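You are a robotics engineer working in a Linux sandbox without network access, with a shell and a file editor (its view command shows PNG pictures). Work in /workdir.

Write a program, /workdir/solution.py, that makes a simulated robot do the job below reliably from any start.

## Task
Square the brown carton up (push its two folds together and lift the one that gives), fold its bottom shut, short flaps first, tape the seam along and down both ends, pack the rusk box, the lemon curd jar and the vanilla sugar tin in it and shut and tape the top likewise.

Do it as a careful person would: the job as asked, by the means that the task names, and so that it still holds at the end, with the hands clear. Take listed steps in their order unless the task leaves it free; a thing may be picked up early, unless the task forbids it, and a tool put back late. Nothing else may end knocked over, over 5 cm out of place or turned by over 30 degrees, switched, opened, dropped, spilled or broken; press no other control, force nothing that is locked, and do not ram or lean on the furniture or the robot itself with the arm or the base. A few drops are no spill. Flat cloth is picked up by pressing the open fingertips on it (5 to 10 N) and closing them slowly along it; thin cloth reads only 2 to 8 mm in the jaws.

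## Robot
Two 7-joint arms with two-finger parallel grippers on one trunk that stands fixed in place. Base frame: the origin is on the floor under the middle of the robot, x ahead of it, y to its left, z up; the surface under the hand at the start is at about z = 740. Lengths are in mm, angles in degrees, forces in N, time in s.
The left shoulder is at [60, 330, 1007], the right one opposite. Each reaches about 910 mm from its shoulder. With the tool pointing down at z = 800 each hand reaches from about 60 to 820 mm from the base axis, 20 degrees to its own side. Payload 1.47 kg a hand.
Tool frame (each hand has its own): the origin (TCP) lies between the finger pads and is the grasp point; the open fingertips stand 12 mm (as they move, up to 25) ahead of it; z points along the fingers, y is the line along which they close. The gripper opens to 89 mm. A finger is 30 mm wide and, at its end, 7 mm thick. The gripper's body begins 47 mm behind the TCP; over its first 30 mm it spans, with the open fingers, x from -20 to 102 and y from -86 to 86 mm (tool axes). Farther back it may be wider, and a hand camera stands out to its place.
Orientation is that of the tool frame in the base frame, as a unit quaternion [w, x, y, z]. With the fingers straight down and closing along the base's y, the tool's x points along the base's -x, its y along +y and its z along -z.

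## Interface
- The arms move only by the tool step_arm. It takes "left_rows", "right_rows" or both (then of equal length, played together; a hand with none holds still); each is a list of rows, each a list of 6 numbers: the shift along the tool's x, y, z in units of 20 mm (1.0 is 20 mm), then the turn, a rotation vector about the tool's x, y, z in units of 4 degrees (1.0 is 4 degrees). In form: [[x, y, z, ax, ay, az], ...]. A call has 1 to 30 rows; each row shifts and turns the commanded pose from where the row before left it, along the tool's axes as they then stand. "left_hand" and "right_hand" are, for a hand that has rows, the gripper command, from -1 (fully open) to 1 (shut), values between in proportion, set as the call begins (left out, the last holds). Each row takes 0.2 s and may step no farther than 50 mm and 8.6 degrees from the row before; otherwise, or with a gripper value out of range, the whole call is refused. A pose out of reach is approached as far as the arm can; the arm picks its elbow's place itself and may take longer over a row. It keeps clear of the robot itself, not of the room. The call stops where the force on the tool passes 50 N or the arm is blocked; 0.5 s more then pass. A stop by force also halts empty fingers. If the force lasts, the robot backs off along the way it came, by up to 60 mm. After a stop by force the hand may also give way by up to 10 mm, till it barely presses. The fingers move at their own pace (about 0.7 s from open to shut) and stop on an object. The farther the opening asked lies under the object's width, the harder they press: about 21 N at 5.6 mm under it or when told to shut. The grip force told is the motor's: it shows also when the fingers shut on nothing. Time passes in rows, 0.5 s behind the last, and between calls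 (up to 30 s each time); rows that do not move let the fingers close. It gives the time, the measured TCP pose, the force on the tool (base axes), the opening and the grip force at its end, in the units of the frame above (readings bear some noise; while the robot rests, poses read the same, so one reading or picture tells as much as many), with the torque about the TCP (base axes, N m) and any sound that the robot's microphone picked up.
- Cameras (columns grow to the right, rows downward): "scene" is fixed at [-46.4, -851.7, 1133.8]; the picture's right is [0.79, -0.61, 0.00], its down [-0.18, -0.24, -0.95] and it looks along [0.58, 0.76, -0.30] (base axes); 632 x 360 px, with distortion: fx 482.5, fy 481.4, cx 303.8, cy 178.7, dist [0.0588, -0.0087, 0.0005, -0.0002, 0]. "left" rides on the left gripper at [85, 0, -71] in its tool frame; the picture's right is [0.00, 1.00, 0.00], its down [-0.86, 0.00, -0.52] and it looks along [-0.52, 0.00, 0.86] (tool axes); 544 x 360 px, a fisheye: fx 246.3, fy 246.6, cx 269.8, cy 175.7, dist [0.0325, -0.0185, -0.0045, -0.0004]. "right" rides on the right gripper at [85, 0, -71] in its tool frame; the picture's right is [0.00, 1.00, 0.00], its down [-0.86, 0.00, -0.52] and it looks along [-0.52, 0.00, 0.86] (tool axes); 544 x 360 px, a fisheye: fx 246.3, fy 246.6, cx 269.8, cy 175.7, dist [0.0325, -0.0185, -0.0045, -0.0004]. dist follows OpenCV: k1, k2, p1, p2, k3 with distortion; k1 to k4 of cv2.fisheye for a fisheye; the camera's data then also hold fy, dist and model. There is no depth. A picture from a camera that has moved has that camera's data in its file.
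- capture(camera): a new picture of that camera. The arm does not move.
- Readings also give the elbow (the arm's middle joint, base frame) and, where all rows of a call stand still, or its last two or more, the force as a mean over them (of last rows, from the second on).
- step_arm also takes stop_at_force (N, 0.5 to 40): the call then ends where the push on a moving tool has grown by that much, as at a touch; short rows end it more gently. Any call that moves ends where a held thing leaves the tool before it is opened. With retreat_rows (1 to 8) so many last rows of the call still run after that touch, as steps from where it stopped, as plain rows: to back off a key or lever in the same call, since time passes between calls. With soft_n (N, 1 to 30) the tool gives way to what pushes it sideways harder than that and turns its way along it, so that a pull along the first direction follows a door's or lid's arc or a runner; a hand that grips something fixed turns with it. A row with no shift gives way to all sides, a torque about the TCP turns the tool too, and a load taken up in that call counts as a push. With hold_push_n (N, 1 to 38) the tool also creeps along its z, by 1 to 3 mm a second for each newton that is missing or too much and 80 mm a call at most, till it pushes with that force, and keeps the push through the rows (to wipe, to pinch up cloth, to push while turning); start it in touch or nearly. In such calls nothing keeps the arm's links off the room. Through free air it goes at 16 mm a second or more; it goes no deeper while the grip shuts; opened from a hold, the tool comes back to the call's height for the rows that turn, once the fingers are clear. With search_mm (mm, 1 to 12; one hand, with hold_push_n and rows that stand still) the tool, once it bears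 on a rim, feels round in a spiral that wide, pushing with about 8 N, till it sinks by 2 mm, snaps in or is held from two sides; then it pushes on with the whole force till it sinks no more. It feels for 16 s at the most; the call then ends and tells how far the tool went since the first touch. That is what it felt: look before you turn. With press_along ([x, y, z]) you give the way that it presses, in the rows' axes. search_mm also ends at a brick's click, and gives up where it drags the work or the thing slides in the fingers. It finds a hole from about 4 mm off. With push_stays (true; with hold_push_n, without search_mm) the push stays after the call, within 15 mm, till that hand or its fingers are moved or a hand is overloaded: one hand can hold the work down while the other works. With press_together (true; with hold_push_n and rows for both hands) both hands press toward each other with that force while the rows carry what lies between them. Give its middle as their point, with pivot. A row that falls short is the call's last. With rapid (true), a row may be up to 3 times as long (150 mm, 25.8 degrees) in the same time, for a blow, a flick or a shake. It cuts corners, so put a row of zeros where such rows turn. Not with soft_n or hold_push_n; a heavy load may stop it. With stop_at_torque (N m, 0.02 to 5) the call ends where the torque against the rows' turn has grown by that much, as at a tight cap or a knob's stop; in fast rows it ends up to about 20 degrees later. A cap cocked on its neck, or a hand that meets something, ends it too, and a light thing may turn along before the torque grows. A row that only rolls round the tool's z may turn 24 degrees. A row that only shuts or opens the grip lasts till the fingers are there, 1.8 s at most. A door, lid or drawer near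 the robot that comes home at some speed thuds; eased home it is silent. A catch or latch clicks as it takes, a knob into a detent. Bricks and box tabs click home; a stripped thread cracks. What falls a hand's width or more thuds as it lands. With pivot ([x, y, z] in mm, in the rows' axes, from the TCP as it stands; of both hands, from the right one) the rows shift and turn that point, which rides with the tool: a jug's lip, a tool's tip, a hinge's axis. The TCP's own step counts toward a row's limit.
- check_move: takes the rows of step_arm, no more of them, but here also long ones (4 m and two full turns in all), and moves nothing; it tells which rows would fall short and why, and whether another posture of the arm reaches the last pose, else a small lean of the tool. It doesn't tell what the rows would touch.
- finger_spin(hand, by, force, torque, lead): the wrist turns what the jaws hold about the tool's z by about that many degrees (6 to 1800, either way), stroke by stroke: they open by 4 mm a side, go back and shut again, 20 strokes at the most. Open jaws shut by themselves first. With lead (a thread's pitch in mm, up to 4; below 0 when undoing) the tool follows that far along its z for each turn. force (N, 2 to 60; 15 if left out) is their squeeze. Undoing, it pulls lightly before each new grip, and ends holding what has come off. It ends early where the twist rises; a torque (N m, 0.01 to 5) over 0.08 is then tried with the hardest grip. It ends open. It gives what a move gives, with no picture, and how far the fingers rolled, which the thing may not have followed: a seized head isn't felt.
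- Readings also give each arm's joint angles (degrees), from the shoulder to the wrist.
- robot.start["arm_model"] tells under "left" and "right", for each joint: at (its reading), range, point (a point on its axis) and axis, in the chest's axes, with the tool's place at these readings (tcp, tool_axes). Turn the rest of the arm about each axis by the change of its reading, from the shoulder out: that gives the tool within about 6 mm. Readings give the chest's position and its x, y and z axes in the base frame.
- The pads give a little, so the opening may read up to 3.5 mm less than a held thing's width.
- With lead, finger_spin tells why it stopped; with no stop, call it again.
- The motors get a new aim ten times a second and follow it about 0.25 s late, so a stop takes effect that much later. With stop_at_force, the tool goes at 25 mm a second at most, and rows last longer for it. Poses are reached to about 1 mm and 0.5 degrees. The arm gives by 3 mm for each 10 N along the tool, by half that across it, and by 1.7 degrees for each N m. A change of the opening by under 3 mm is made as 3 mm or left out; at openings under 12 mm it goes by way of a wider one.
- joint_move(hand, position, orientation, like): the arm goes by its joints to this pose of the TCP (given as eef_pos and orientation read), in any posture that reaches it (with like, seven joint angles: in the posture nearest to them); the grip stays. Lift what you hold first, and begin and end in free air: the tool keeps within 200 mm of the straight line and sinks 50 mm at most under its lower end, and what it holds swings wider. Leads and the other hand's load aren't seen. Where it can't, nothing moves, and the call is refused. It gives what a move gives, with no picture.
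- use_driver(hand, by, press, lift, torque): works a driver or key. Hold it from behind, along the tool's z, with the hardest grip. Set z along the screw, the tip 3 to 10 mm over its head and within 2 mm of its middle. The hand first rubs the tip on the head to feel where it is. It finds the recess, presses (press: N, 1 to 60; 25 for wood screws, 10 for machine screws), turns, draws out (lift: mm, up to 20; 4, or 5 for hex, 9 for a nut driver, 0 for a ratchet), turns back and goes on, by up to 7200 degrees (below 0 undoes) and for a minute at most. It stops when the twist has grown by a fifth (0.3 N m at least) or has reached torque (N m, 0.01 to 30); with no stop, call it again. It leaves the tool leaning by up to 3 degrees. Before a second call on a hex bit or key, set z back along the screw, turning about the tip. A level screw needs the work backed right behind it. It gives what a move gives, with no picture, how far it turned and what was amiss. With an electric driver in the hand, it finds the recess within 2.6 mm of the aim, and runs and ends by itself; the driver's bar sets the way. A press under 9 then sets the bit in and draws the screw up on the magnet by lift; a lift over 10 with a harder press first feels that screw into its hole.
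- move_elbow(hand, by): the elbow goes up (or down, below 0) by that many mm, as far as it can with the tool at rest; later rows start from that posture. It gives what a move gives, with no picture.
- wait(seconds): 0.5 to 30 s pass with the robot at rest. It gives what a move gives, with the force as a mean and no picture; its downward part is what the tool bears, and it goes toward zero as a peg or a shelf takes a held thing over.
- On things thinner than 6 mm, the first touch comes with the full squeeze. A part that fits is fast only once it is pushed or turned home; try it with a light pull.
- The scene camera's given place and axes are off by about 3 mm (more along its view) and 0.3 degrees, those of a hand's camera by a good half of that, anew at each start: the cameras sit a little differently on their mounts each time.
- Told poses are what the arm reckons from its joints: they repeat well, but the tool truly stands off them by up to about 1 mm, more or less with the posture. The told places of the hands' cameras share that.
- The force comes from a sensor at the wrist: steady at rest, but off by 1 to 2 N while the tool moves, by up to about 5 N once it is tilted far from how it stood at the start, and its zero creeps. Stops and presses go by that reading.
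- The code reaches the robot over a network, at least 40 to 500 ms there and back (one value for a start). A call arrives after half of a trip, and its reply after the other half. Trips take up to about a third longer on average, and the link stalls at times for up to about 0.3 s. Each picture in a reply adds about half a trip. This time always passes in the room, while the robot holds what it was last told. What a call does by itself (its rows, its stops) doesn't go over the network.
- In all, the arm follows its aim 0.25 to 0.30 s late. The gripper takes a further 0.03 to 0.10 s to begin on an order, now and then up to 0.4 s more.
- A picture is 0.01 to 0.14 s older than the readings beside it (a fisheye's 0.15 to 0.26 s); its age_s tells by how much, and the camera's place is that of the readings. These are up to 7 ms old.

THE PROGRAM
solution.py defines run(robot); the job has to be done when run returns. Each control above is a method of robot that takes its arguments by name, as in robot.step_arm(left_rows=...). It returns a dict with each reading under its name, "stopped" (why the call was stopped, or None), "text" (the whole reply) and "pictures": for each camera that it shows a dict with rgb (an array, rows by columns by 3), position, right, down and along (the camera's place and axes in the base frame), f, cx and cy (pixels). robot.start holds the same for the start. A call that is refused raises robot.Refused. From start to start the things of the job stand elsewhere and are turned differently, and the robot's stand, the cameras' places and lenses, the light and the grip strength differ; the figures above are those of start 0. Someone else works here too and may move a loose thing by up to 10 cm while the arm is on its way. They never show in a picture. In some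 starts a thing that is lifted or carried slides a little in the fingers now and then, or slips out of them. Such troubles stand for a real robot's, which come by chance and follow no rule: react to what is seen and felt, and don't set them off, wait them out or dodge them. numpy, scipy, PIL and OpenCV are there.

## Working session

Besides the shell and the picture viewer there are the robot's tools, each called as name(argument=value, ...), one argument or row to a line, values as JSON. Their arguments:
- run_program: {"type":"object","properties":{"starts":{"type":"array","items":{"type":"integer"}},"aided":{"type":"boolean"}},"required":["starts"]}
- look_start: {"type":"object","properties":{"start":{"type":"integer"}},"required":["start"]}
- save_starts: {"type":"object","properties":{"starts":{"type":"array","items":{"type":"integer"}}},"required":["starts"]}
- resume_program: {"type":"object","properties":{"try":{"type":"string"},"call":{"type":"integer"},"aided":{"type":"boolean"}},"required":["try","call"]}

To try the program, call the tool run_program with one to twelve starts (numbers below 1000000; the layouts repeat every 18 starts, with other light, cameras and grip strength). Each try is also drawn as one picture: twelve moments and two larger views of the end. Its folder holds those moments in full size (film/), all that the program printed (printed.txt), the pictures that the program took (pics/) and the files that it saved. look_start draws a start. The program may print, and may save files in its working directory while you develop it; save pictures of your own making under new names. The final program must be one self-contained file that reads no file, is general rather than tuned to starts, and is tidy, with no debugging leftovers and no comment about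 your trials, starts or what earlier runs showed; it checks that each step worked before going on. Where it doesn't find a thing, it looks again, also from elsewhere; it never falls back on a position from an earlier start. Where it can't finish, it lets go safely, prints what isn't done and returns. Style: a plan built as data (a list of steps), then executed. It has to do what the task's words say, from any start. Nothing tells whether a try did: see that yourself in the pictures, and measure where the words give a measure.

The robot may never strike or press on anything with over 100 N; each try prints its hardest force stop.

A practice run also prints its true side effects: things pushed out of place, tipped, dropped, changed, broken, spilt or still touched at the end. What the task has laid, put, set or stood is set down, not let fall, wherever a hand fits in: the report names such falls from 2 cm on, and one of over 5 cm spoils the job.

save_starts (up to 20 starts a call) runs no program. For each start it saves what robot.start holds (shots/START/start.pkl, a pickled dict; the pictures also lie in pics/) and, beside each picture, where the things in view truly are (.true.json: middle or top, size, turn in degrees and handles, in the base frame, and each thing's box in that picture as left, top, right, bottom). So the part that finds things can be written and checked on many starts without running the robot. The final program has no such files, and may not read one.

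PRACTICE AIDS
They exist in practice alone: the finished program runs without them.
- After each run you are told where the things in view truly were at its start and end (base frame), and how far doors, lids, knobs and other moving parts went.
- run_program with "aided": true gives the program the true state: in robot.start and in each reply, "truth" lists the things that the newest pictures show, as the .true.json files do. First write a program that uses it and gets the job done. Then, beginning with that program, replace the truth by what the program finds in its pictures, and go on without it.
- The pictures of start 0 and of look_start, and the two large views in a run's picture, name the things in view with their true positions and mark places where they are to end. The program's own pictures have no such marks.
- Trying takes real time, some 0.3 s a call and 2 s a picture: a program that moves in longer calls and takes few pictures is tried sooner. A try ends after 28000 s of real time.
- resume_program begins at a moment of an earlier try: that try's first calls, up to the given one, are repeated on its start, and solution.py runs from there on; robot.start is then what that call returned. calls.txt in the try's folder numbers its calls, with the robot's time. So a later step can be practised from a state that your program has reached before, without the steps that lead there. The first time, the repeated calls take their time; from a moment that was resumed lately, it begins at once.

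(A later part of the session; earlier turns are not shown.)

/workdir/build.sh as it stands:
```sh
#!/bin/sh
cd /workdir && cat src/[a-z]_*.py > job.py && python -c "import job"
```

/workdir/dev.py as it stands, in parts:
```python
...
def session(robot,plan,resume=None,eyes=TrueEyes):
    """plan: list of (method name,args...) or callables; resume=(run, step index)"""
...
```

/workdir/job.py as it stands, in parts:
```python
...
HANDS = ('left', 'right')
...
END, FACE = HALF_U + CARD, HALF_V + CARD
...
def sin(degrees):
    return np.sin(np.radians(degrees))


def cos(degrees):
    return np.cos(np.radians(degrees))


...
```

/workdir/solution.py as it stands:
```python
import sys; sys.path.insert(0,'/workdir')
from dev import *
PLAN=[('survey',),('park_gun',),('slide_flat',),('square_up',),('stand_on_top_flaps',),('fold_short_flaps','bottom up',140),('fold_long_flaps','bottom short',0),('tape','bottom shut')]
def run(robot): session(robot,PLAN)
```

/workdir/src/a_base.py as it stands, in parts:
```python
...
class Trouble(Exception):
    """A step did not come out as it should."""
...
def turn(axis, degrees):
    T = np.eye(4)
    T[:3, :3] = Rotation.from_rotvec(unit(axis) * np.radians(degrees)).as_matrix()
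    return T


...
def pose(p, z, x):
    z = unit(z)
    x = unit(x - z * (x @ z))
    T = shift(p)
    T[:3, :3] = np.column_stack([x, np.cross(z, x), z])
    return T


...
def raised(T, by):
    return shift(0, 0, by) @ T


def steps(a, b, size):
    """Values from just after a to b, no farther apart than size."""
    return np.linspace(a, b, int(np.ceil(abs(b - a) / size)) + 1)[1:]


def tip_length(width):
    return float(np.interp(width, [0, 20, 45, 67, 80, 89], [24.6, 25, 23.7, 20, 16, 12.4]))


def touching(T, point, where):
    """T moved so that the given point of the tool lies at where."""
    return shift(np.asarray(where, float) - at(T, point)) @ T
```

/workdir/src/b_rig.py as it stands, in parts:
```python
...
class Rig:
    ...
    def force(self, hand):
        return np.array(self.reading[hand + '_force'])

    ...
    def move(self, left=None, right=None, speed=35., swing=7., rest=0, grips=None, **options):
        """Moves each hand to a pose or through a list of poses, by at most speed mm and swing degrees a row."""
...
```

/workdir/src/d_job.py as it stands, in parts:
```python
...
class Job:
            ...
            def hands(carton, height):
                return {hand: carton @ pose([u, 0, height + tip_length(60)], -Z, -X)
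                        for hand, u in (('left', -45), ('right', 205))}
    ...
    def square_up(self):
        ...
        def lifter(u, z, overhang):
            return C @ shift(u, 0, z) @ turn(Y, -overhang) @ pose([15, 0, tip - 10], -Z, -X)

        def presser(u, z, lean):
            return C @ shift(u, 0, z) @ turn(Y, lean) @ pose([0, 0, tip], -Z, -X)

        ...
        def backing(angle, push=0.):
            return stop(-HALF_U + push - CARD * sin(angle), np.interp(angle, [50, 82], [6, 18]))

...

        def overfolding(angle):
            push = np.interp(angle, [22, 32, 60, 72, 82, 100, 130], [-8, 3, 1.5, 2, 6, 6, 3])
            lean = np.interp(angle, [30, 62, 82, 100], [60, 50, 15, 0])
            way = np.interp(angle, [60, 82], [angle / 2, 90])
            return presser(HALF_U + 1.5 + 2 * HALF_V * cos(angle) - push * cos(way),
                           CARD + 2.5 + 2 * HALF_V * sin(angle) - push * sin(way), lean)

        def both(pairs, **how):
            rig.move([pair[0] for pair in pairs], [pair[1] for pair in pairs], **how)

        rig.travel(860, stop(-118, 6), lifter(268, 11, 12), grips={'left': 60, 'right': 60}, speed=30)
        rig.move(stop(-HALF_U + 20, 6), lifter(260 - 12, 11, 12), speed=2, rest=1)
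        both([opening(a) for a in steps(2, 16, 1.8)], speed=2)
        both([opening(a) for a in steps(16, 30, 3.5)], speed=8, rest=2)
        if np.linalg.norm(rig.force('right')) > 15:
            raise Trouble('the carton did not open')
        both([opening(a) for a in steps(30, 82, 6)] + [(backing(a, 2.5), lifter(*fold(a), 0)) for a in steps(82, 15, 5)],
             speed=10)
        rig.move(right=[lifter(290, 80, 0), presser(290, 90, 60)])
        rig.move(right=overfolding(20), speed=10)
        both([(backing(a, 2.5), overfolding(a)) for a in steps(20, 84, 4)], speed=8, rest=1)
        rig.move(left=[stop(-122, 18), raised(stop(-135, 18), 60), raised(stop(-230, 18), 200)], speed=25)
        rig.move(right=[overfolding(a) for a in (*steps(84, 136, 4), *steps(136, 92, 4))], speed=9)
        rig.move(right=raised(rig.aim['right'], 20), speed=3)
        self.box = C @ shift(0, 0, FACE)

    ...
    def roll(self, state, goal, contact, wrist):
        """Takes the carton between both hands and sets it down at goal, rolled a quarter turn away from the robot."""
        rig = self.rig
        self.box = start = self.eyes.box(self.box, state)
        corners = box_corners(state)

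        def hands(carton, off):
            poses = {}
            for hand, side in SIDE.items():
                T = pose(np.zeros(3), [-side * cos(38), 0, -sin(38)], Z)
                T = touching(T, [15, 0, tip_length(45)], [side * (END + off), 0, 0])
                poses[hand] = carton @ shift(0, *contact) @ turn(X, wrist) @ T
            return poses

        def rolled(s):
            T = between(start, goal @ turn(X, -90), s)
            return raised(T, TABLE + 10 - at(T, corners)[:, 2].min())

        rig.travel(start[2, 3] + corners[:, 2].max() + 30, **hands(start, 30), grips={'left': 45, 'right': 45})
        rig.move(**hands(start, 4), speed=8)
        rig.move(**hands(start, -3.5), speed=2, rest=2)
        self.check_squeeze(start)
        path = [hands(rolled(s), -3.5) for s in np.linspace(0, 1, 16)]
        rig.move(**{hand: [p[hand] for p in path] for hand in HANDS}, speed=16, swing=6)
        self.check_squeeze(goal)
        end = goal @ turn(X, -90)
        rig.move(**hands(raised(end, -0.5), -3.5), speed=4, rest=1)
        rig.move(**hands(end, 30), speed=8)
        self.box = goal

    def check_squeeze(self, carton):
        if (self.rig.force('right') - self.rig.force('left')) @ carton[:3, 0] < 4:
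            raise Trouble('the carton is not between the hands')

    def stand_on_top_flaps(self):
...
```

```bash
cd /workdir; ls runs; ls runs/033_start0 runs/033_start0/film; cat runs/011_start3/printed.txt | head -70
```

```text
002_start0
003_start0
004_start0
005_start0
006_start0
007_start0
008_start3
009_start3
010_start3
011_start3
012_start3
013_start3
014_start3
015_start3
016_start3
017_start3
018_start3
019_start3
020_start3
021_start3
022_start3
023_start3
024_start3
025_start3
026_start3
027_start3
028_start3
029_start3
030_start3
031_start3
032_start3
033_start0
runs/033_start0:
calls.txt
film
film.png
pics
printed.txt
shot_002.pkl
shot_004.pkl
shot_012.pkl
shot_021.pkl
shot_038.pkl
shot_043.pkl
shot_044.pkl
shot_045.pkl
solution.py
states.pkl

runs/033_start0/film:
00_0s.png
01_12s.png
02_20s.png
03_34s.png
04_46s.png
05_52s.png
06_65s.png
07_76s.png
08_91s.png
09_108s.png
10_120s.png
11_125s.png
#5 9 | l u-107.7 z2.7 F-30.9,6.3 | r u262.0 z19.0 F29.1,2.8 | (array([2., 0., 2.]), 0) ang [8.4, 171.6] 
#7 16 | l u-108.7 z2.8 F-15.3,1.7 | r u256.9 z37.9 F15.7,2.3 | (array([1., 0., 2.]), 0) ang [16.0, 164.1] 
#9 30 | l u-111.8 z3.0 F-5.3,0.4 | r u242.6 z71.4 F5.8,0.8 | (array([-1., -1.,  3.]), 1) ang [27.5, 152.5] 
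#11 60 | l u-113.2 z6.6 F-2.0,-0.7 | r u206.5 z113.9 F2.1,0.3 | (array([-2., -1.,  4.]), 1) ang [51.0, 129.0] stopped in row 9 (left hand): the held thing left the tool; the commanded pose is now the measured one
#13 90 | l u-111.0 z17.0 F-1.6,-1.5 | r u112.0 z145.1 F1.1,0.3 | (array([ 0., -1., 10.]), 4) ang [94.7, 85.3] 
#15 free | l u-150.3 z110.5 F-0.4,-0.6 | r u170.0 z189.6 F0.3,0.3 | (array([-32.,  11.,   2.]), 0) ang [36.3, 143.7] 
#17 free | l u-200.2 z300.5 F-0.1,-0.4 | r u170.0 z189.5 F0.0,-0.2 | (array([-32.,  11.,   2.]), 0) ang [36.3, 143.7] 
```

```bash
cd /workdir; cat runs/013_start3/printed.txt | head -60; ls runs/011_start3 runs/013_start3; cat kin.py; cat cam.py; cat montage.py
```

```text
#14 rest | l u-109.2 z7.1 F-2.9,6.6 | r u262.8 z58.3 F-0.1,0.1 | (array([ 1., -1.,  2.]), -94.0, 0) ang [34.3, 145.8] 
#19 45 | l u-111.1 z3.8 F-3.2,-0.6 | r u216.8 z111.3 F3.5,1.3 | (array([ 1., -1.,  2.]), -94.0, 0) ang [45.7, 134.3] 
#21 70 | l u-111.6 z11.6 F-2.0,-1.3 | r u163.0 z146.3 F2.0,0.6 | (array([ 0., -1.,  6.]), -94.0, 2) ang [71.9, 108.1] 
#23 95 | l u-111.8 z17.2 F-1.5,-2.1 | r u97.4 z155.3 F0.8,10.2 | (array([ 1., -1.,  9.]), -94.0, 4) ang [99.0, 81.0] 
#25 left off | l u-261.9 z300.4 F-0.8,-0.3 | r u97.3 z155.3 F0.4,10.0 | (array([0., 0., 2.]), -94.0, 0) ang [95.2, 84.8] 
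#27 115 | l u-261.5 z300.3 F-0.4,-0.3 | r u45.4 z140.6 F-1.5,6.7 | (array([ 0., -1.,  2.]), -94.0, 0) ang [116.4, 63.6] 
#29 t68.0  r:[420.1, -70.1, 878.5] F[-0.4, -0.2, 2.0] w60.1 stopped in row 8 (right hand): the held thing left the tool; the comma 
#30 145 | l u-261.4 z300.5 F-0.2,-0.3 | r u-12.7 z107.6 F11.7,36.3 | (array([-17.,   6.,   2.]), -94.0, 0) ang [135.0, 45.0] 
#32 t73.5  r:[419.0, -69.0, 877.4] F[0.5, 0.7, 1.6] w59.2 stopped in row 8 (right hand): the held thing left the tool; the comma 
#33 110 | l u-261.6 z300.1 F-0.1,-0.3 | r u59.2 z143.1 F-1.8,4.5 | (array([ 9., -3.,  2.]), -94.0, 0) ang [114.6, 65.4] 
#35 95 | l u-261.6 z300.1 F0.0,-0.1 | r u97.8 z153.6 F-0.8,6.6 | (array([10., -3.,  2.]), -94.0, 0) ang [99.4, 80.6] 
#37 free | l u-261.5 z300.1 F-0.2,-0.1 | r u110.5 z200.1 F0.3,0.3 | (array([10., -3.,  2.]), -94.0, 0) ang [88.9, 91.1] 
#39 free | l u-261.5 z300.1 F-0.4,-0.2 | r u110.3 z200.1 F0.3,0.2 | (array([10., -3.,  2.]), -94.0, 0) ang [88.9, 91.1] 
runs/011_start3:
aims.pkl
calls.txt
film
film.png
pics
printed.txt
solution.py

runs/013_start3:
aims.pkl
calls.txt
film
film.png
pics
printed.txt
solution.py
from core import *
class Arm:
    def __init__(s,start,h):
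        m=start['arm_model'][h];s.h=h
        C=shift(start['chest position']);C[:3,:3]=np.array(start['chest axes']).T
        s.q0=np.array(m['at']);s.lim=np.array(m['range']);s.pt=at(C,np.array(m['point']));s.ax=np.array(m['axis'])@C[:3,:3].T
        s.ax/=np.linalg.norm(s.ax,axis=1)[:,None]
        T=shift(m['tcp']);T[:3,:3]=Rot.from_matrix(np.array(m['tool_axes']).T).as_matrix();s.T0=C@T
        s.K=[np.cross(np.eye(3),a) for a in s.ax]
    def fk(s,q):
        R=np.eye(3);t=np.zeros(3);P=np.zeros((7,3));A=np.zeros((7,3))
        for i,a in enumerate(np.radians(q-s.q0)):
            P[i]=R@s.pt[i]+t;A[i]=R@s.ax[i];K=s.K[i]
            R=R@(np.eye(3)+np.sin(a)*K+(1-np.cos(a))*K@K);t=P[i]-R@s.pt[i]
        M=shift(t);M[:3,:3]=R
        return M@s.T0,P,A
    def ik(s,T,q,it=60,lift=0):
        q=np.array(q,float)
        for k in range(it):
            F,P,A=s.fk(q)
            e=np.r_[(T[:3,3]-F[:3,3])/300,Rot.from_matrix(T[:3,:3]@F[:3,:3].T).as_rotvec()]
            if np.linalg.norm(e)<1e-3 and (not lift or k>it-10): break
            J=np.vstack([np.cross(A,F[:3,3]-P).T/300,A.T])
            Ji=J.T@np.linalg.inv(J@J.T+1e-3*np.eye(6));d=Ji@e
            if lift and k<=it-10:
                gz=np.r_[np.cross(A[:3],P[3]-P[:3])[:,2]/300,np.zeros(4)];d+=(np.eye(7)-Ji@J)@gz*lift
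            d*=min(1,0.3/np.abs(d).max())
            q=np.clip(q+np.degrees(d),s.lim[:,0]+2,s.lim[:,1]-2)
        return q,gap(s.fk(q)[0],T)
import numpy as np, json, cv2
from PIL import Image
def load(path):
    d=json.load(open(path.replace('.png','.json')))
    for k in ['position','right','down','along','dist']: d[k]=np.array(d[k],float)
    d['rgb']=np.array(Image.open(path).convert('RGB'))
    return d
def project(c,P):
    P=np.asarray(P,float);D=P-c['position']
    x,y,z=D@c['right'],D@c['down'],D@c['along']
    k=c['dist']
    if c['model']=='fisheye':
        r=np.hypot(x,y)+1e-9;t=np.arctan2(r,z);t2=t*t
        td=t*(1+k[0]*t2+k[1]*t2**2+k[2]*t2**3+k[3]*t2**4)
        td=np.where(t>1.35,10,td)
        u,v=x/r*td,y/r*td
    else:
        a,b=x/z,y/z;r2=a*a+b*b;s=1+k[0]*r2+k[1]*r2*r2+k[4]*r2**3
        u=a*s+2*k[2]*a*b+k[3]*(r2+2*a*a);v=b*s+k[2]*(r2+2*b*b)+2*k[3]*a*b
    return np.stack([c['cx']+c['f']*u,c['cy']+c['fy']*v],-1)
def rays(c,uv):
    uv=np.asarray(uv,float);u=(uv[...,0]-c['cx'])/c['f'];v=(uv[...,1]-c['cy'])/c['fy'];k=c['dist']
    if c['model']=='fisheye':
        td=np.hypot(u,v)+1e-9;t=td.copy()
        for _ in range(12):
            t2=t*t;t=td/(1+k[0]*t2+k[1]*t2**2+k[2]*t2**3+k[3]*t2**4)
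        x,y,z=np.sin(t)*u/td,np.sin(t)*v/td,np.cos(t)
    else:
        x,y=u.copy(),v.copy()
        for _ in range(10):
            r2=x*x+y*y;s=1+k[0]*r2+k[1]*r2*r2;x,y=u/s,v/s
        z=np.ones_like(x)
    d=x[...,None]*c['right']+y[...,None]*c['down']+z[...,None]*c['along']
    return d/np.linalg.norm(d,axis=-1,keepdims=True)
def hit(c,uv,z):
    d=rays(c,uv);return c['position']+d*((z-c['position'][2])/d[...,2])[...,None]
def plane(c,o,eu,ev,w,h,s=1.0):
    U,V=np.meshgrid(np.arange(w)*s,np.arange(h)*s)
    P=np.asarray(o,float)+U[...,None]*np.asarray(eu,float)+V[...,None]*np.asarray(ev,float)
    m=project(c,P).astype(np.float32)
    return cv2.remap(c['rgb'],m[...,0],m[...,1],cv2.INTER_CUBIC)
def tri(obs):
    A=np.zeros((3,3));b=np.zeros(3)
    for c,uv in obs:
        d=rays(c,uv);M=np.eye(3)-np.outer(d,d);A+=M;b+=M@c['position']
    return np.linalg.solve(A,b)
import sys
from PIL import Image, ImageDraw
def montage(files,out,cols=2,scale=1.0,labels=True):
    ims=[Image.open(f).convert('RGB') if isinstance(f,str) else f for f in files]
    ims=[i.resize((int(i.width*scale),int(i.height*scale)),Image.LANCZOS) for i in ims]
    w=max(i.width for i in ims);h=max(i.height for i in ims)
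    rows=(len(ims)+cols-1)//cols
    M=Image.new('RGB',(w*cols,h*rows))
    d=ImageDraw.Draw(M)
    for k,i in enumerate(ims):
        M.paste(i,((k%cols)*w,(k//cols)*h))
        if labels and isinstance(files[k],str): d.text(((k%cols)*w+3,(k//cols)*h+3),files[k][-32:],fill=(255,255,0))
    M.save(out)
if __name__=='__main__':
    montage(sys.argv[4:],sys.argv[1],int(sys.argv[2]),float(sys.argv[3]))
```

View /workdir/runs/033_start0/film.png

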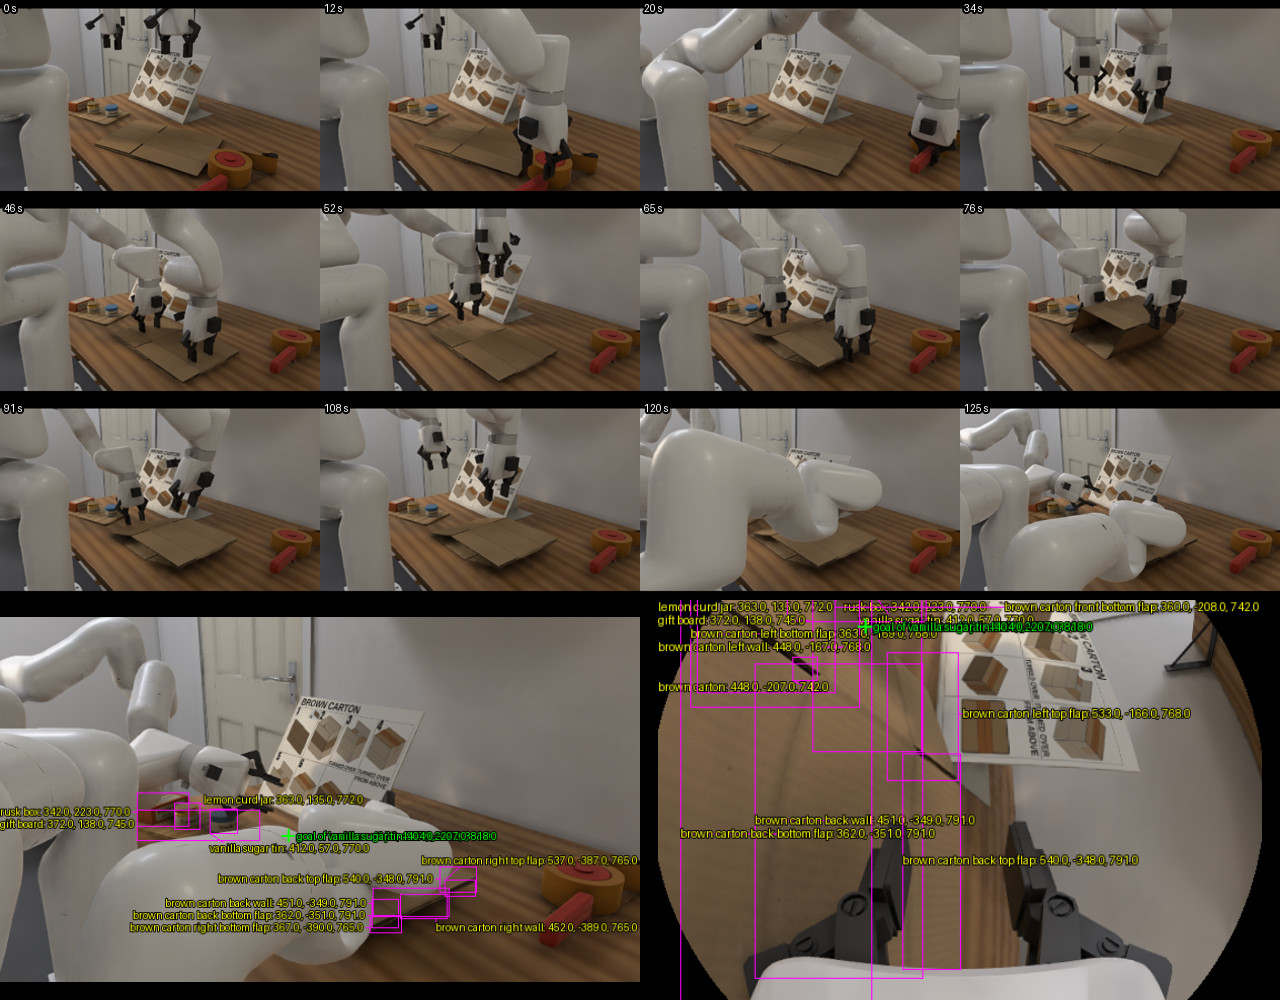

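```bash
cd /workdir; cat runs/011_start3/solution.py; echo ------; cat runs/013_start3/solution.py; echo -----; cat runs/010_start3/printed.txt; cat runs/009_start3/printed.txt
```

```text
import sys,time; sys.path.insert(0,'/workdir')
from devrig import *
def run(robot):
    g=Dev(robot);g.verbose=False
    c=truth(robot.start['truth'])['brown carton']
    C=shift(*c['centre'][:2],740)@turn(Z,c['yaw'])
    W=60;tl=tip_len(W)
    def L(u,z,t=0): return C@shift(u,0,z+max(0,30*np.sin(np.radians(t))))@turn(Y,-t)@pose([-15,0,tl],-Z,-X)
    def R(u,z,t=0): return C@shift(u,0,z)@turn(Y,t)@pose([15,0,tl-10],-Z,X)
    def st(tag):
        o=f'#{g.n} '+tag
        for h in HANDS:
            M=inv(C)@g.tool(h);p=at(M,-15,0,tl);F=C[:3,:3].T@g.force(h)
            o+=f" | {h[0]} u{p[0]:.1f} z{p[2]:.1f} F{F[0]:.1f},{F[2]:.1f}"
        g.snap('scene');T=truth(g.truth)
        c=T.get('brown carton')
        print(o,'|',(at(inv(C),c['centre']).round(),c['tilt']) if c else '','ang',[T[k]['now'] for k in ('left wall','back wall') if k in T],g.r['stopped'] or '')
    g.move(swing(g,'left',L(-116,150)),swing(g,'right',R(266,150)),lg=W,rg=W)
    tL,tR=6,-12
    g.move(L(-116,1,tL),R(266,11,tR),v=20)
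    g.move(L(-110+20,1,tL),R(260-12,11,tR),v=2,hold=1)
    def arc(th):
        a=np.radians(th);return 110+150*np.cos(a)+3.3*np.sin(a)*1,3.3+150*np.sin(a)+2
    def both(th):
        k=np.interp(th,[2,9,16,30],[1,1,0.55,0.12]);u,z=arc(th)
        return L(-110+20*k-3.3*np.sin(np.radians(th)),1,np.interp(th,[35,90],[6,32])),R(u-12*k,z,np.interp(th,[10,40],[tR,0]))
    prev=2
    for th in [9,16,30,60,90]:
        ths=np.linspace(prev,th,5)[1:];prev=th
        P=[both(t) for t in ths]
        g.move([p[0] for p in P],[p[1] for p in P],v=2 if th<20 else 8,hold=2);st(str(th))
    g.move(L(-150,100,20),R(170,200),v=20);st('free')
    g.move(left=L(-200,300,0));st('free')
------
import sys,time; sys.path.insert(0,'/workdir')
from devrig import *
def run(robot):
    g=Dev(robot,('011_start3',13));g.verbose=False
    c=truth(g.start['truth'])['brown carton']
    C=shift(*c['centre'][:2],740)@turn(Z,c['yaw'])
    W=60;tl=tip_len(W)
    def L(u,z,t=0): return C@shift(u,0,z+max(0,30*np.sin(np.radians(t))))@turn(Y,-t)@pose([-15,0,tl],-Z,-X)
    def R(u,z,t=0): return C@shift(u,0,z)@turn(Y,t)@pose([15,0,tl-10],-Z,X)
    def E(u,z,t=0): return C@shift(u,0,z)@turn(Y,t)@pose([0,0,tl],-Z,X)
    def st(tag):
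        o=f'#{g.n} '+tag
        for h in HANDS:
            M=inv(C)@g.tool(h);p=at(M,-15 if h=='left' else 0,0,tl);F=C[:3,:3].T@g.force(h)
            o+=f" | {h[0]} u{p[0]:.1f} z{p[2]:.1f} F{F[0]:.1f},{F[2]:.1f}"
        g.snap('scene');T=truth(g.truth)
        c=T.get('brown carton')
        print(o,'|',(at(inv(C),c['centre']).round(),c['yaw'],c['tilt']) if c else '','ang',[T[k]['now'] for k in ('left wall','back wall') if k in T],g.r['stopped'] or '')
    def arc(th):
        a=np.radians(th);return 110+150*np.cos(a)+3.3*np.sin(a)*1,3.3+150*np.sin(a)+2
    LL=lambda t:L(-110+2.5-3.3*np.sin(np.radians(t)),1,np.interp(t,[45,90],[6,32]))
    ts=np.arange(85,20,-5)
    g.move([LL(t) for t in ts],[R(*arc(t)) for t in ts],v=10,hold=1);st('rest')
    g.move(right=R(290,90));g.move(right=E(290,100,60))
    def arc2(th):
        a=np.radians(th);b=a/2;k=np.interp(th,[25,35,60,80,95],[-8,3,1,0,0]);return 110+150*np.cos(a)-k*np.cos(b)+1.5,3.3+150*np.sin(a)-k*np.sin(b)+2.5
    lean=lambda t:np.interp(t,[30,70,95,110],[60,50,15,0])
    g.move(right=E(*arc2(25),60),v=10)
    dip=lambda t:np.interp(t,[75,95],[0,5])
    def go(a,b,left=False):
        ts=np.linspace(a,b,int(abs(b-a)/4)+2)[1:]
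        g.move([LL(t) for t in ts] if left else None,[E(arc2(t)[0],arc2(t)[1]-dip(t),lean(t)) for t in ts],v=8,hold=1);st(str(b))
    go(25,45,1);go(45,70,1);go(70,95,1)
    g.move(left=[L(-150,10,32),L(-200,200,20),L(-260,300,0)],v=20);st('left off')
    go(95,115);go(115,145);go(145,110);go(110,95)
    g.move(right=E(110,200),v=3);st('free')
    g.wait(10);st('free')
    g.snap('left');g.snap('right')
-----
#4 push1 | l u-108.3 z3.3 F-11.3,2.9 | r u262.8 z2.2 F10.3,1.6 | (array([1., 0., 2.]), 0) ang [2.0] 
#6 push2 | l u-107.6 z2.9 F-31.0,7.8 | r u263.3 z2.4 F26.1,3.5 | (array([2., 0., 2.]), 0) ang [2.0] 
#8 5 | l u-107.2 z2.8 F-30.5,7.0 | r u263.6 z7.7 F27.9,0.7 | (array([ 2., -1.,  3.]), 1) ang [2.0] 
#10 8 | l u-107.1 z2.9 F-26.8,6.4 | r u262.6 z16.3 F25.6,2.1 | (array([2., 0., 2.]), 0) ang [7.4] 
#12 14 | l u-109.4 z3.4 F-2.8,-0.2 | r u259.8 z32.2 F2.8,0.1 | (array([0., 0., 7.]), 3) ang [6.1] 
#14 25 | l u-112.7 z2.9 F-7.6,1.0 | r u252.2 z59.3 F8.7,1.0 | (array([-4., -0., 16.]), 7) ang [6.1] 
#16 45 | l u-112.9 z4.9 F-2.2,-0.8 | r u220.0 z101.8 F2.6,0.4 | (array([-2., -1.,  3.]), 0) ang [43.4] stopped in row 10 (left hand): the held thing left the tool; the commanded pose is now the measured one
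#18 70 | l u-110.9 z12.4 F-1.8,-1.8 | r u162.9 z136.7 F1.7,0.5 | (array([ 1., -1.,  7.]), 3) ang [73.6] 
#20 90 | l u-111.1 z19.0 F-1.6,-1.7 | r u111.2 z145.5 F1.4,0.6 | (array([ 0., -1., 11.]), 4) ang [95.4] 
#22 80 | l u-111.5 z16.2 F-1.3,-1.9 | r u137.6 z143.8 F1.0,0.4 | (array([ 0., -1.,  9.]), 3) ang [84.2] 
#24 70 | l u-111.4 z13.4 F-0.8,0.0 | r u162.7 z136.6 F0.8,0.1 | (array([-1., -0.,  2.]), 0) ang [70.2] 
#26 60 | l u-110.8 z9.9 F-1.6,0.6 | r u185.8 z126.5 F0.9,0.1 | (array([0., 0., 2.]), 0) ang [60.8] 
#28 100 | l u-112.8 z22.8 F-6.3,-1.4 | r u87.2 z142.9 F6.2,0.8 | (array([ 5., -1.,  3.]), 0) ang [102.9, 102.9] 
#30 110 | l u-117.5 z27.6 F-15.4,-1.3 | r u67.6 z137.0 F14.0,3.9 | (array([4., 1., 6.]), 2) ang [112.7, 112.7] 
#32 100 | l u-112.4 z23.0 F-5.6,-1.4 | r u87.2 z142.7 F5.0,0.1 | (array([5., 0., 3.]), 0) ang [103.4, 103.4] 
#34 90 | l u-110.9 z19.6 F-0.5,-0.3 | r u110.9 z145.7 F0.5,-0.1 | (array([ 3., -1.,  2.]), 0) ang [92.3] 
#36 80 | l u-110.8 z16.2 F-1.1,-0.4 | r u137.4 z143.6 F0.9,0.2 | (array([ 1., -1.,  2.]), 0) ang [81.2] 
#38 70 | l u-110.6 z12.7 F-0.1,-0.4 | r u161.6 z137.0 F0.5,0.5 | (array([ 1., -1.,  2.]), 0) ang [71.7] 
#40 free | l u-129.7 z75.2 F-0.6,-0.2 | r u198.8 z190.7 F0.2,-0.2 | (array([ 1., -1.,  2.]), 0) ang [55.7] 
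#41 wait | l u-129.3 z75.1 F-0.2,-0.2 | r u198.6 z190.4 F-0.1,0.2 | (array([ 1., -1.,  2.]), 0) ang [55.7] 
config 6 6
push1 | l u-108.5 z2.9 tilt5.4 F-11.9,3.0 | r u260.1 z3.5 tilt5.4 F13.2,0.2 | tilt 0 ang [2.0, 178.0] 
push2 | l u-108.4 z2.5 tilt4.2 F-32.2,6.7 | r u260.2 z3.5 tilt4.8 F29.5,1.0 | tilt 0 ang [2.0, 178.0] 
lift6 | l u-108.2 z2.6 tilt4.4 F-31.0,6.2 | r u260.3 z8.5 tilt4.9 F29.6,-0.2 | tilt 1 ang [2.0, 178.0] 
lift15 | l u-108.3 z2.6 tilt4.4 F-31.0,5.6 | r u259.8 z18.1 tilt4.9 F30.0,0.4 | tilt 2 ang [2.0, 178.0] 
config 6 -8
push1 | l u-110.0 z4.0 tilt5.5 F-13.4,3.5 | r u260.6 z1.0 tilt-8.3 F13.9,2.3 | tilt 0 ang [2.0, 178.0] 
push2 | l u-109.9 z3.4 tilt4.5 F-32.6,6.9 | r u260.6 z1.0 tilt-8.7 F32.0,4.1 | tilt 0 ang [2.0, 178.0] 
lift6 | l u-109.7 z3.7 tilt4.5 F-32.7,6.6 | r u260.5 z4.9 tilt-8.8 F32.5,0.7 | tilt 1 ang [2.1, 178.0] 
lift15 | l u-109.7 z3.7 tilt4.5 F-32.6,7.0 | r u259.7 z14.6 tilt-8.8 F31.8,2.8 | tilt 0 ang [7.3, 172.8] 
```

```bash
cd /workdir; python - <<'E'
import re
s=open('src/d_job.py').read()
s=s.replace('''        def overfolding(angle):
            push = np.interp(angle, [22, 32, 60, 72, 82, 100, 130], [-8, 3, 1.5, 2, 6, 6, 3])
''','''        def overfolding(angle, off=0.):
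            push = np.interp(angle, [32, 60, 72, 82, 100, 130], [4, 1.5, 2, 6, 6, 3]) - off
''')
s=s.replace('''steps(82, 15, 5)],''','''steps(82, 12, 5)],''')
s=s.replace('''        rig.move(right=[lifter(290, 80, 0), presser(290, 90, 60)])
        rig.move(right=overfolding(20), speed=10)
        both([(backing(a, 2.5), overfolding(a)) for a in steps(20, 84, 4)], speed=8, rest=1)
''','''        rig.move(right=[lifter(285, 45, 0), overfolding(14, 25)])
        both([(backing(14, 2.5), overfolding(14))], speed=6)
        both([(backing(a, 2.5), overfolding(a)) for a in steps(14, 84, 4)], speed=8, rest=2)
        if rig.force('right')[2] < 3:
            raise Trouble('the fingers lost the fold of the carton')
''')
s=s.replace('''                T = pose(np.zeros(3), [-side * cos(38), 0, -sin(38)], Z)
                T = touching(T, [15, 0, tip_length(45)], [side * (END + off), 0, 0])
''','''                T = pose(np.zeros(3), [-side * cos(38), 0, -sin(38)], -side * Z)
                T = touching(T, [-side * 15, 0, tip_length(45)], [side * (END + off), 0, 0])
''')
open('src/d_job.py','w').write(s)
s=open('solution.py').read()
s=s.replace("session(robot,PLAN)","session(robot,PLAN,('033_start0',3))")
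open('solution.py','w').write(s)
E
./build.sh
```

```text
(no output)
```

resume_program(
  try="033_start0",
  call=20,
  aided=true,
)

```text
start 0: the program ran to its end; ended at 133 s after 26 calls; force stops 0; side effects: carton back is still touched; picture: runs/034_start0/film.png
truly, at the start (base frame, mm): brown carton middle [399.0, -190.0, 742.0], turned -68.0 degrees; rusk box middle [342.0, 223.0, 770.0], turned 23.0 degrees; brown carton inside top [357.0, -207.0, 818.0], turned -68.0 degrees; lemon curd jar middle [363.0, 135.0, 772.0], turned 20.0 degrees; vanilla sugar tin middle [412.0, 57.0, 770.0], turned 20.0 degrees; brown carton back wall middle [455.0, -328.0, 751.0], turned to 178.0 degrees (shut 90.0, open 0.0); gift board middle [372.0, 138.0, 745.0], turned 20.0 degrees; brown carton back top flap middle [538.0, -295.0, 751.0], turned to 0.0 degrees (shut 90.0, open 0.0); brown carton back bottom flap middle [373.0, -362.0, 751.0], turned to 0.0 degrees (shut 90.0, open 0.0); brown carton right top flap middle [547.0, -329.0, 744.0], turned to -0.0 degrees (shut 90.0, open 0.0); brown carton right bottom flap middle [390.0, -393.0, 744.0], turned to -0.0 degrees (shut 90.0, open 0.0); carton leaflet middle [698.0, 23.0, 873.0], turned -90.0 degrees; brown carton left wall middle [385.0, -157.0, 748.0], turned to 2.0 degrees (shut 90.0, open 0.0); brown carton front top flap middle [481.0, -156.0, 742.0], turned to 0.0 degrees (shut 90.0, open 0.0); brown carton front bottom flap middle [316.0, -223.0, 742.0], turned to 0.0 degrees (shut 90.0, open 0.0); brown carton left top flap middle [464.0, -125.0, 748.0], turned to 0.0 degrees (shut 90.0, open 0.0)
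truly, at the end (base frame, mm): brown carton middle [466.0, -86.0, 747.0], turned -95.0 degrees; rusk box middle [342.0, 223.0, 770.0], turned 23.0 degrees; brown carton inside top [421.0, -86.0, 824.0], turned -95.0 degrees; lemon curd jar middle [363.0, 135.0, 772.0], turned 20.0 degrees; vanilla sugar tin middle [412.0, 57.0, 770.0], turned 19.0 degrees; brown carton left wall middle [471.0, -34.0, 804.0], turned to 41.7 degrees (shut 90.0, open 0.0); brown carton right wall middle [450.0, -255.0, 789.0], turned to 41.7 degrees (shut 90.0, open 0.0); brown carton left top flap middle [555.0, -42.0, 804.0], turned to 0.0 degrees (shut 90.0, open 0.0); brown carton back wall middle [455.0, -202.0, 845.0], turned to 138.3 degrees (shut 90.0, open 0.0); brown carton left bottom flap middle [386.0, -25.0, 804.0], turned to 0.0 degrees (shut 90.0, open 0.0); brown carton right top flap middle [534.0, -263.0, 789.0], turned to -0.0 degrees (shut 90.0, open 0.0); brown carton right bottom flap middle [365.0, -247.0, 789.0], turned to 0.0 degrees (shut 90.0, open 0.0); brown carton back top flap middle [543.0, -211.0, 845.0], turned to 0.0 degrees (shut 90.0, open 0.0); brown carton back bottom flap middle [366.0, -194.0, 845.0], turned to 0.0 degrees (shut 90.0, open 0.0); brown carton front top flap middle [554.0, -94.0, 748.0], turned to 0.2 degrees (shut 90.0, open 0.0); brown carton front bottom flap middle [377.0, -77.0, 748.0], turned to 1.1 degrees (shut 90.0, open 0.0)
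truly, parts that move: brown carton back wall turns from 90 (shut) to 0 (open) degrees: 178 at the start, 50.2 to 178 on the way, 138.3 at the end; brown carton back top flap turns from 90 (shut) to 0 (open) degrees: 0 at the start, 0 to 0 on the way, 0 at the end; brown carton back bottom flap turns from 90 (shut) to 0 (open) degrees: 0 at the start, 0 to 0 on the way, 0 at the end; brown carton right top flap turns from 90 (shut) to 0 (open) degrees: -0 at the start, -0 to -0 on the way, -0 at the end; brown carton right bottom flap turns from 90 (shut) to 0 (open) degrees: -0 at the start, -0 to -0 on the way, 0 at the end; brown carton left wall turns from 90 (shut) to 0 (open) degrees: 2 at the start, 2 to 129.8 on the way, 41.7 at the end; brown carton front top flap turns from 90 (shut) to 0 (open) degrees: 0 at the start, 0 to 0.2 on the way, 0.2 at the end; brown carton front bottom flap turns from 90 (shut) to 0 (open) degrees: 0 at the start, 0 to 1.1 on the way, 1.1 at the end
3 132] r:[ 454 -475 788] F[-0.4 -4.2 1.5] w59 q[ 39 19 -58 138 29 35 -132] 
  #28 t82 step10 r:[ 454 -498 795] F[-1.1 1.4 -0.9] w59 q[ -17 47 -34 99 54 103 -164] 
  #29 t84 step5 l:[447 -75 764] F[-1. 4.8 2.2] w59 q[ 43 32 2 111 5 33 132] r:[ 454 -476 794] F[-1.8 -4.2 1.1] w60 q[ -14 44 -34 103 54 100 -164] 
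  #30 t91 step30 l:[446 -73 768] F[-0.5 3.5 -1.5] w59 q[ 36 29 9 118 14 24 122] r:[ 453 -370 908] F[-0.7 -2.1 3.6] w60 q[ 14 -1 -36 131 31 67 -129] 
  #31 t93 step8 l:[446 -72 771] F[-0.8 1.2 -1.9] w59 q[ 31 28 13 120 19 21 117] r:[ 453 -335 916] F[-2.9 -3.1 10.3] w61 q[ 18 -11 -25 136 11 55 -104] 
  #32 t96 step11 l:[443 47 972] F[-0.3 0. -0.4] w59 q[ 21 -6 9 126 21 52 110] 
  #33 t103 step30 r:[ 449 -221 884] F[-1. 0.6 1.8] w59 q[ 24 -6 -9 138 -1 48 -75] 
  #34 t107 step18 r:[ 451 -310 917] F[-1.3 0.7 9.4] w60 q[ 22 -12 -22 138 3 54 -93] 
  #35 t109 step7 r:[ 451 -311 932] F[-0.2 0.1 -0.4] w59 q[ 22 -13 -22 136 2 56 -92] 
== step 4 (resume call 35) ('stand_on_top_flaps',)
  #36 t113 step15 r:[ 434 -213 1069] F[ 0. -0.3 -0.4] w59 q[ 14 -17 3 118 1 80 15] 
   TRUE tube [447.0, -211.0, 742.0] -89.0 0 bBf=0 btf=0 bw=103 lBf=0 ltf=0 lw=77 rBf=0 rtf=-0 rw=77
   off prior [ 8.  -2.1  0. ] 0.0
  #38 t120 step30 l:[441 -38 928] F[-0.2 -0.2 -2.2] w45 q[ 157 -40 -116 153 -4 -57 -97] r:[ 448 -376 931] F[-1.6 2.5 -0.4] w45 q[ 26 -6 -65 146 71 74 -32] 
  #39 t122 step3 l:[441 -42 857] F[-0.7 -0.4 -2.8] w45 q[ 164 -60 -125 148 -12 -66 -116] r:[ 449 -382 858] F[-1.4 1.5 0.3] w46 q[ 17 26 -60 143 86 98 -47] 
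  #40 t123 step4 l:[443 -64 858] F[-0.6 2.6 -1.6] w45 q[ 167 -61 -123 145 -8 -66 -118] r:[ 446 -358 858] F[-1.7 -1.4 -0.7] w45 q[ 22 22 -61 146 87 94 -46] 
  #41 t125 step6 l:[442 -72 858] F[-0.6 4. -0.8] w46 q[ 168 -62 -123 144 -6 -66 -119] r:[ 446 -351 857] F[-1.6 -3. -0.7] w45 q[ 23 21 -61 147 88 92 -46] 
  #42 t132 step30 l:[480 -40 885] F[ 0.1 0.5 -0.8] w45 q[ 150 -48 -115 111 19 45 -73] r:[ 449 -314 884] F[-1.2 0.9 0.1] w45 q[ 29 26 -57 121 56 99 54] 
  #43 t133 step1 l:[480 -39 879] F[ 0.1 0.3 -0.4] w45 q[ 151 -50 -117 109 19 48 -72] r:[ 447 -313 878] F[-1.1 1.4 -0.2] w45 q[ 28 28 -56 120 57 100 56] 
TROUBLE the carton is not between the hands
   TRUE [466.0, -86.0, 747.0] -95.0 3 bBf=0 btf=0 bw=138 fBf=1 ftf=0 lBf=0 ltf=0 lw=42 rBf=0 rtf=-0 rw=42
   TRUE [466.0, -86.0, 747.0] -95.0 3 bBf=0 btf=0 bw=138 fBf=1 ftf=0 lBf=0 ltf=0 lw=42 rBf=0 rtf=-0 rw=42
   TRUE [466.0, -86.0, 747.0] -95.0 3 bBf=0 btf=0 bw=138 fBf=1 ftf=0 lBf=0 ltf=0 lw=42 rBf=0 rtf=-0 rw=42
```

```bash
cd /workdir; python - <<'E'
s=open('src/d_job.py').read()
s=s.replace('''        rig.move(right=[overfolding(a) for a in (*steps(84, 136, 4), *steps(136, 92, 4))], speed=9)
''','''        rig.move(right=[overfolding(a) for a in steps(84, 132, 4)], speed=9)
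        for peak in range(136, 152, 3):
            rig.move(right=overfolding(peak), speed=4, rest=2)
            if rig.force('right')[2] > 9:
                break
        else:
            raise Trouble('the carton did not fold through to its stop')
        rig.move(right=[overfolding(a) for a in steps(peak, 92, 4)], speed=9)
''')
s=s.replace('''        rig.move(**hands(start, 4), speed=8)
        rig.move(**hands(start, -3.5), speed=2, rest=2)
        self.check_squeeze(start)
        path = [hands(rolled(s), -3.5) for s in np.linspace(0, 1, 16)]
        rig.move(**{hand: [p[hand] for p in path] for hand in HANDS}, speed=16, swing=6)
        self.check_squeeze(goal)
        end = goal @ turn(X, -90)
        rig.move(**hands(raised(end, -0.5), -3.5), speed=4, rest=1)
        rig.move(**hands(end, 30), speed=8)
        self.box = goal

    def check_squeeze(self, carton):
        if (self.rig.force('right') - self.rig.force('left')) @ carton[:3, 0] < 4:
            raise Trouble('the carton is not between the hands')
''','''        rig.move(**hands(start, 18), speed=8, rest=2)
        free, off = squeeze(start), -4.
        for _ in range(5):
            rig.move(**hands(start, off), speed=3, rest=2)
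            missing = 8 - (squeeze(start) - free)
            if abs(missing) < 1.2:
                break
            off -= float(np.clip(missing * 0.7, -3, 3))
        else:
            raise Trouble('the carton is not between the hands')
        path = [hands(rolled(s), off) for s in np.linspace(0, 1, 16)]
        rig.move(**{hand: [p[hand] for p in path] for hand in HANDS}, speed=16, swing=6, rest=2)
        held = squeeze(goal) - free > 3
        end = goal @ turn(X, -90)
        rig.move(**hands(raised(end, -0.5), off), speed=4, rest=1)
        rig.move(**hands(end, 30), speed=8)
        self.box = goal
        if not held:
            raise Trouble('the carton slipped from between the hands')
''')
s=s.replace('''        def rolled(s):
''','''        def squeeze(carton):
            return (rig.force('right') - rig.force('left')) @ carton[:3, 0] / 2

        def rolled(s):
''')
open('src/d_job.py','w').write(s)
E
./build.sh
```

```text
(no output)
```

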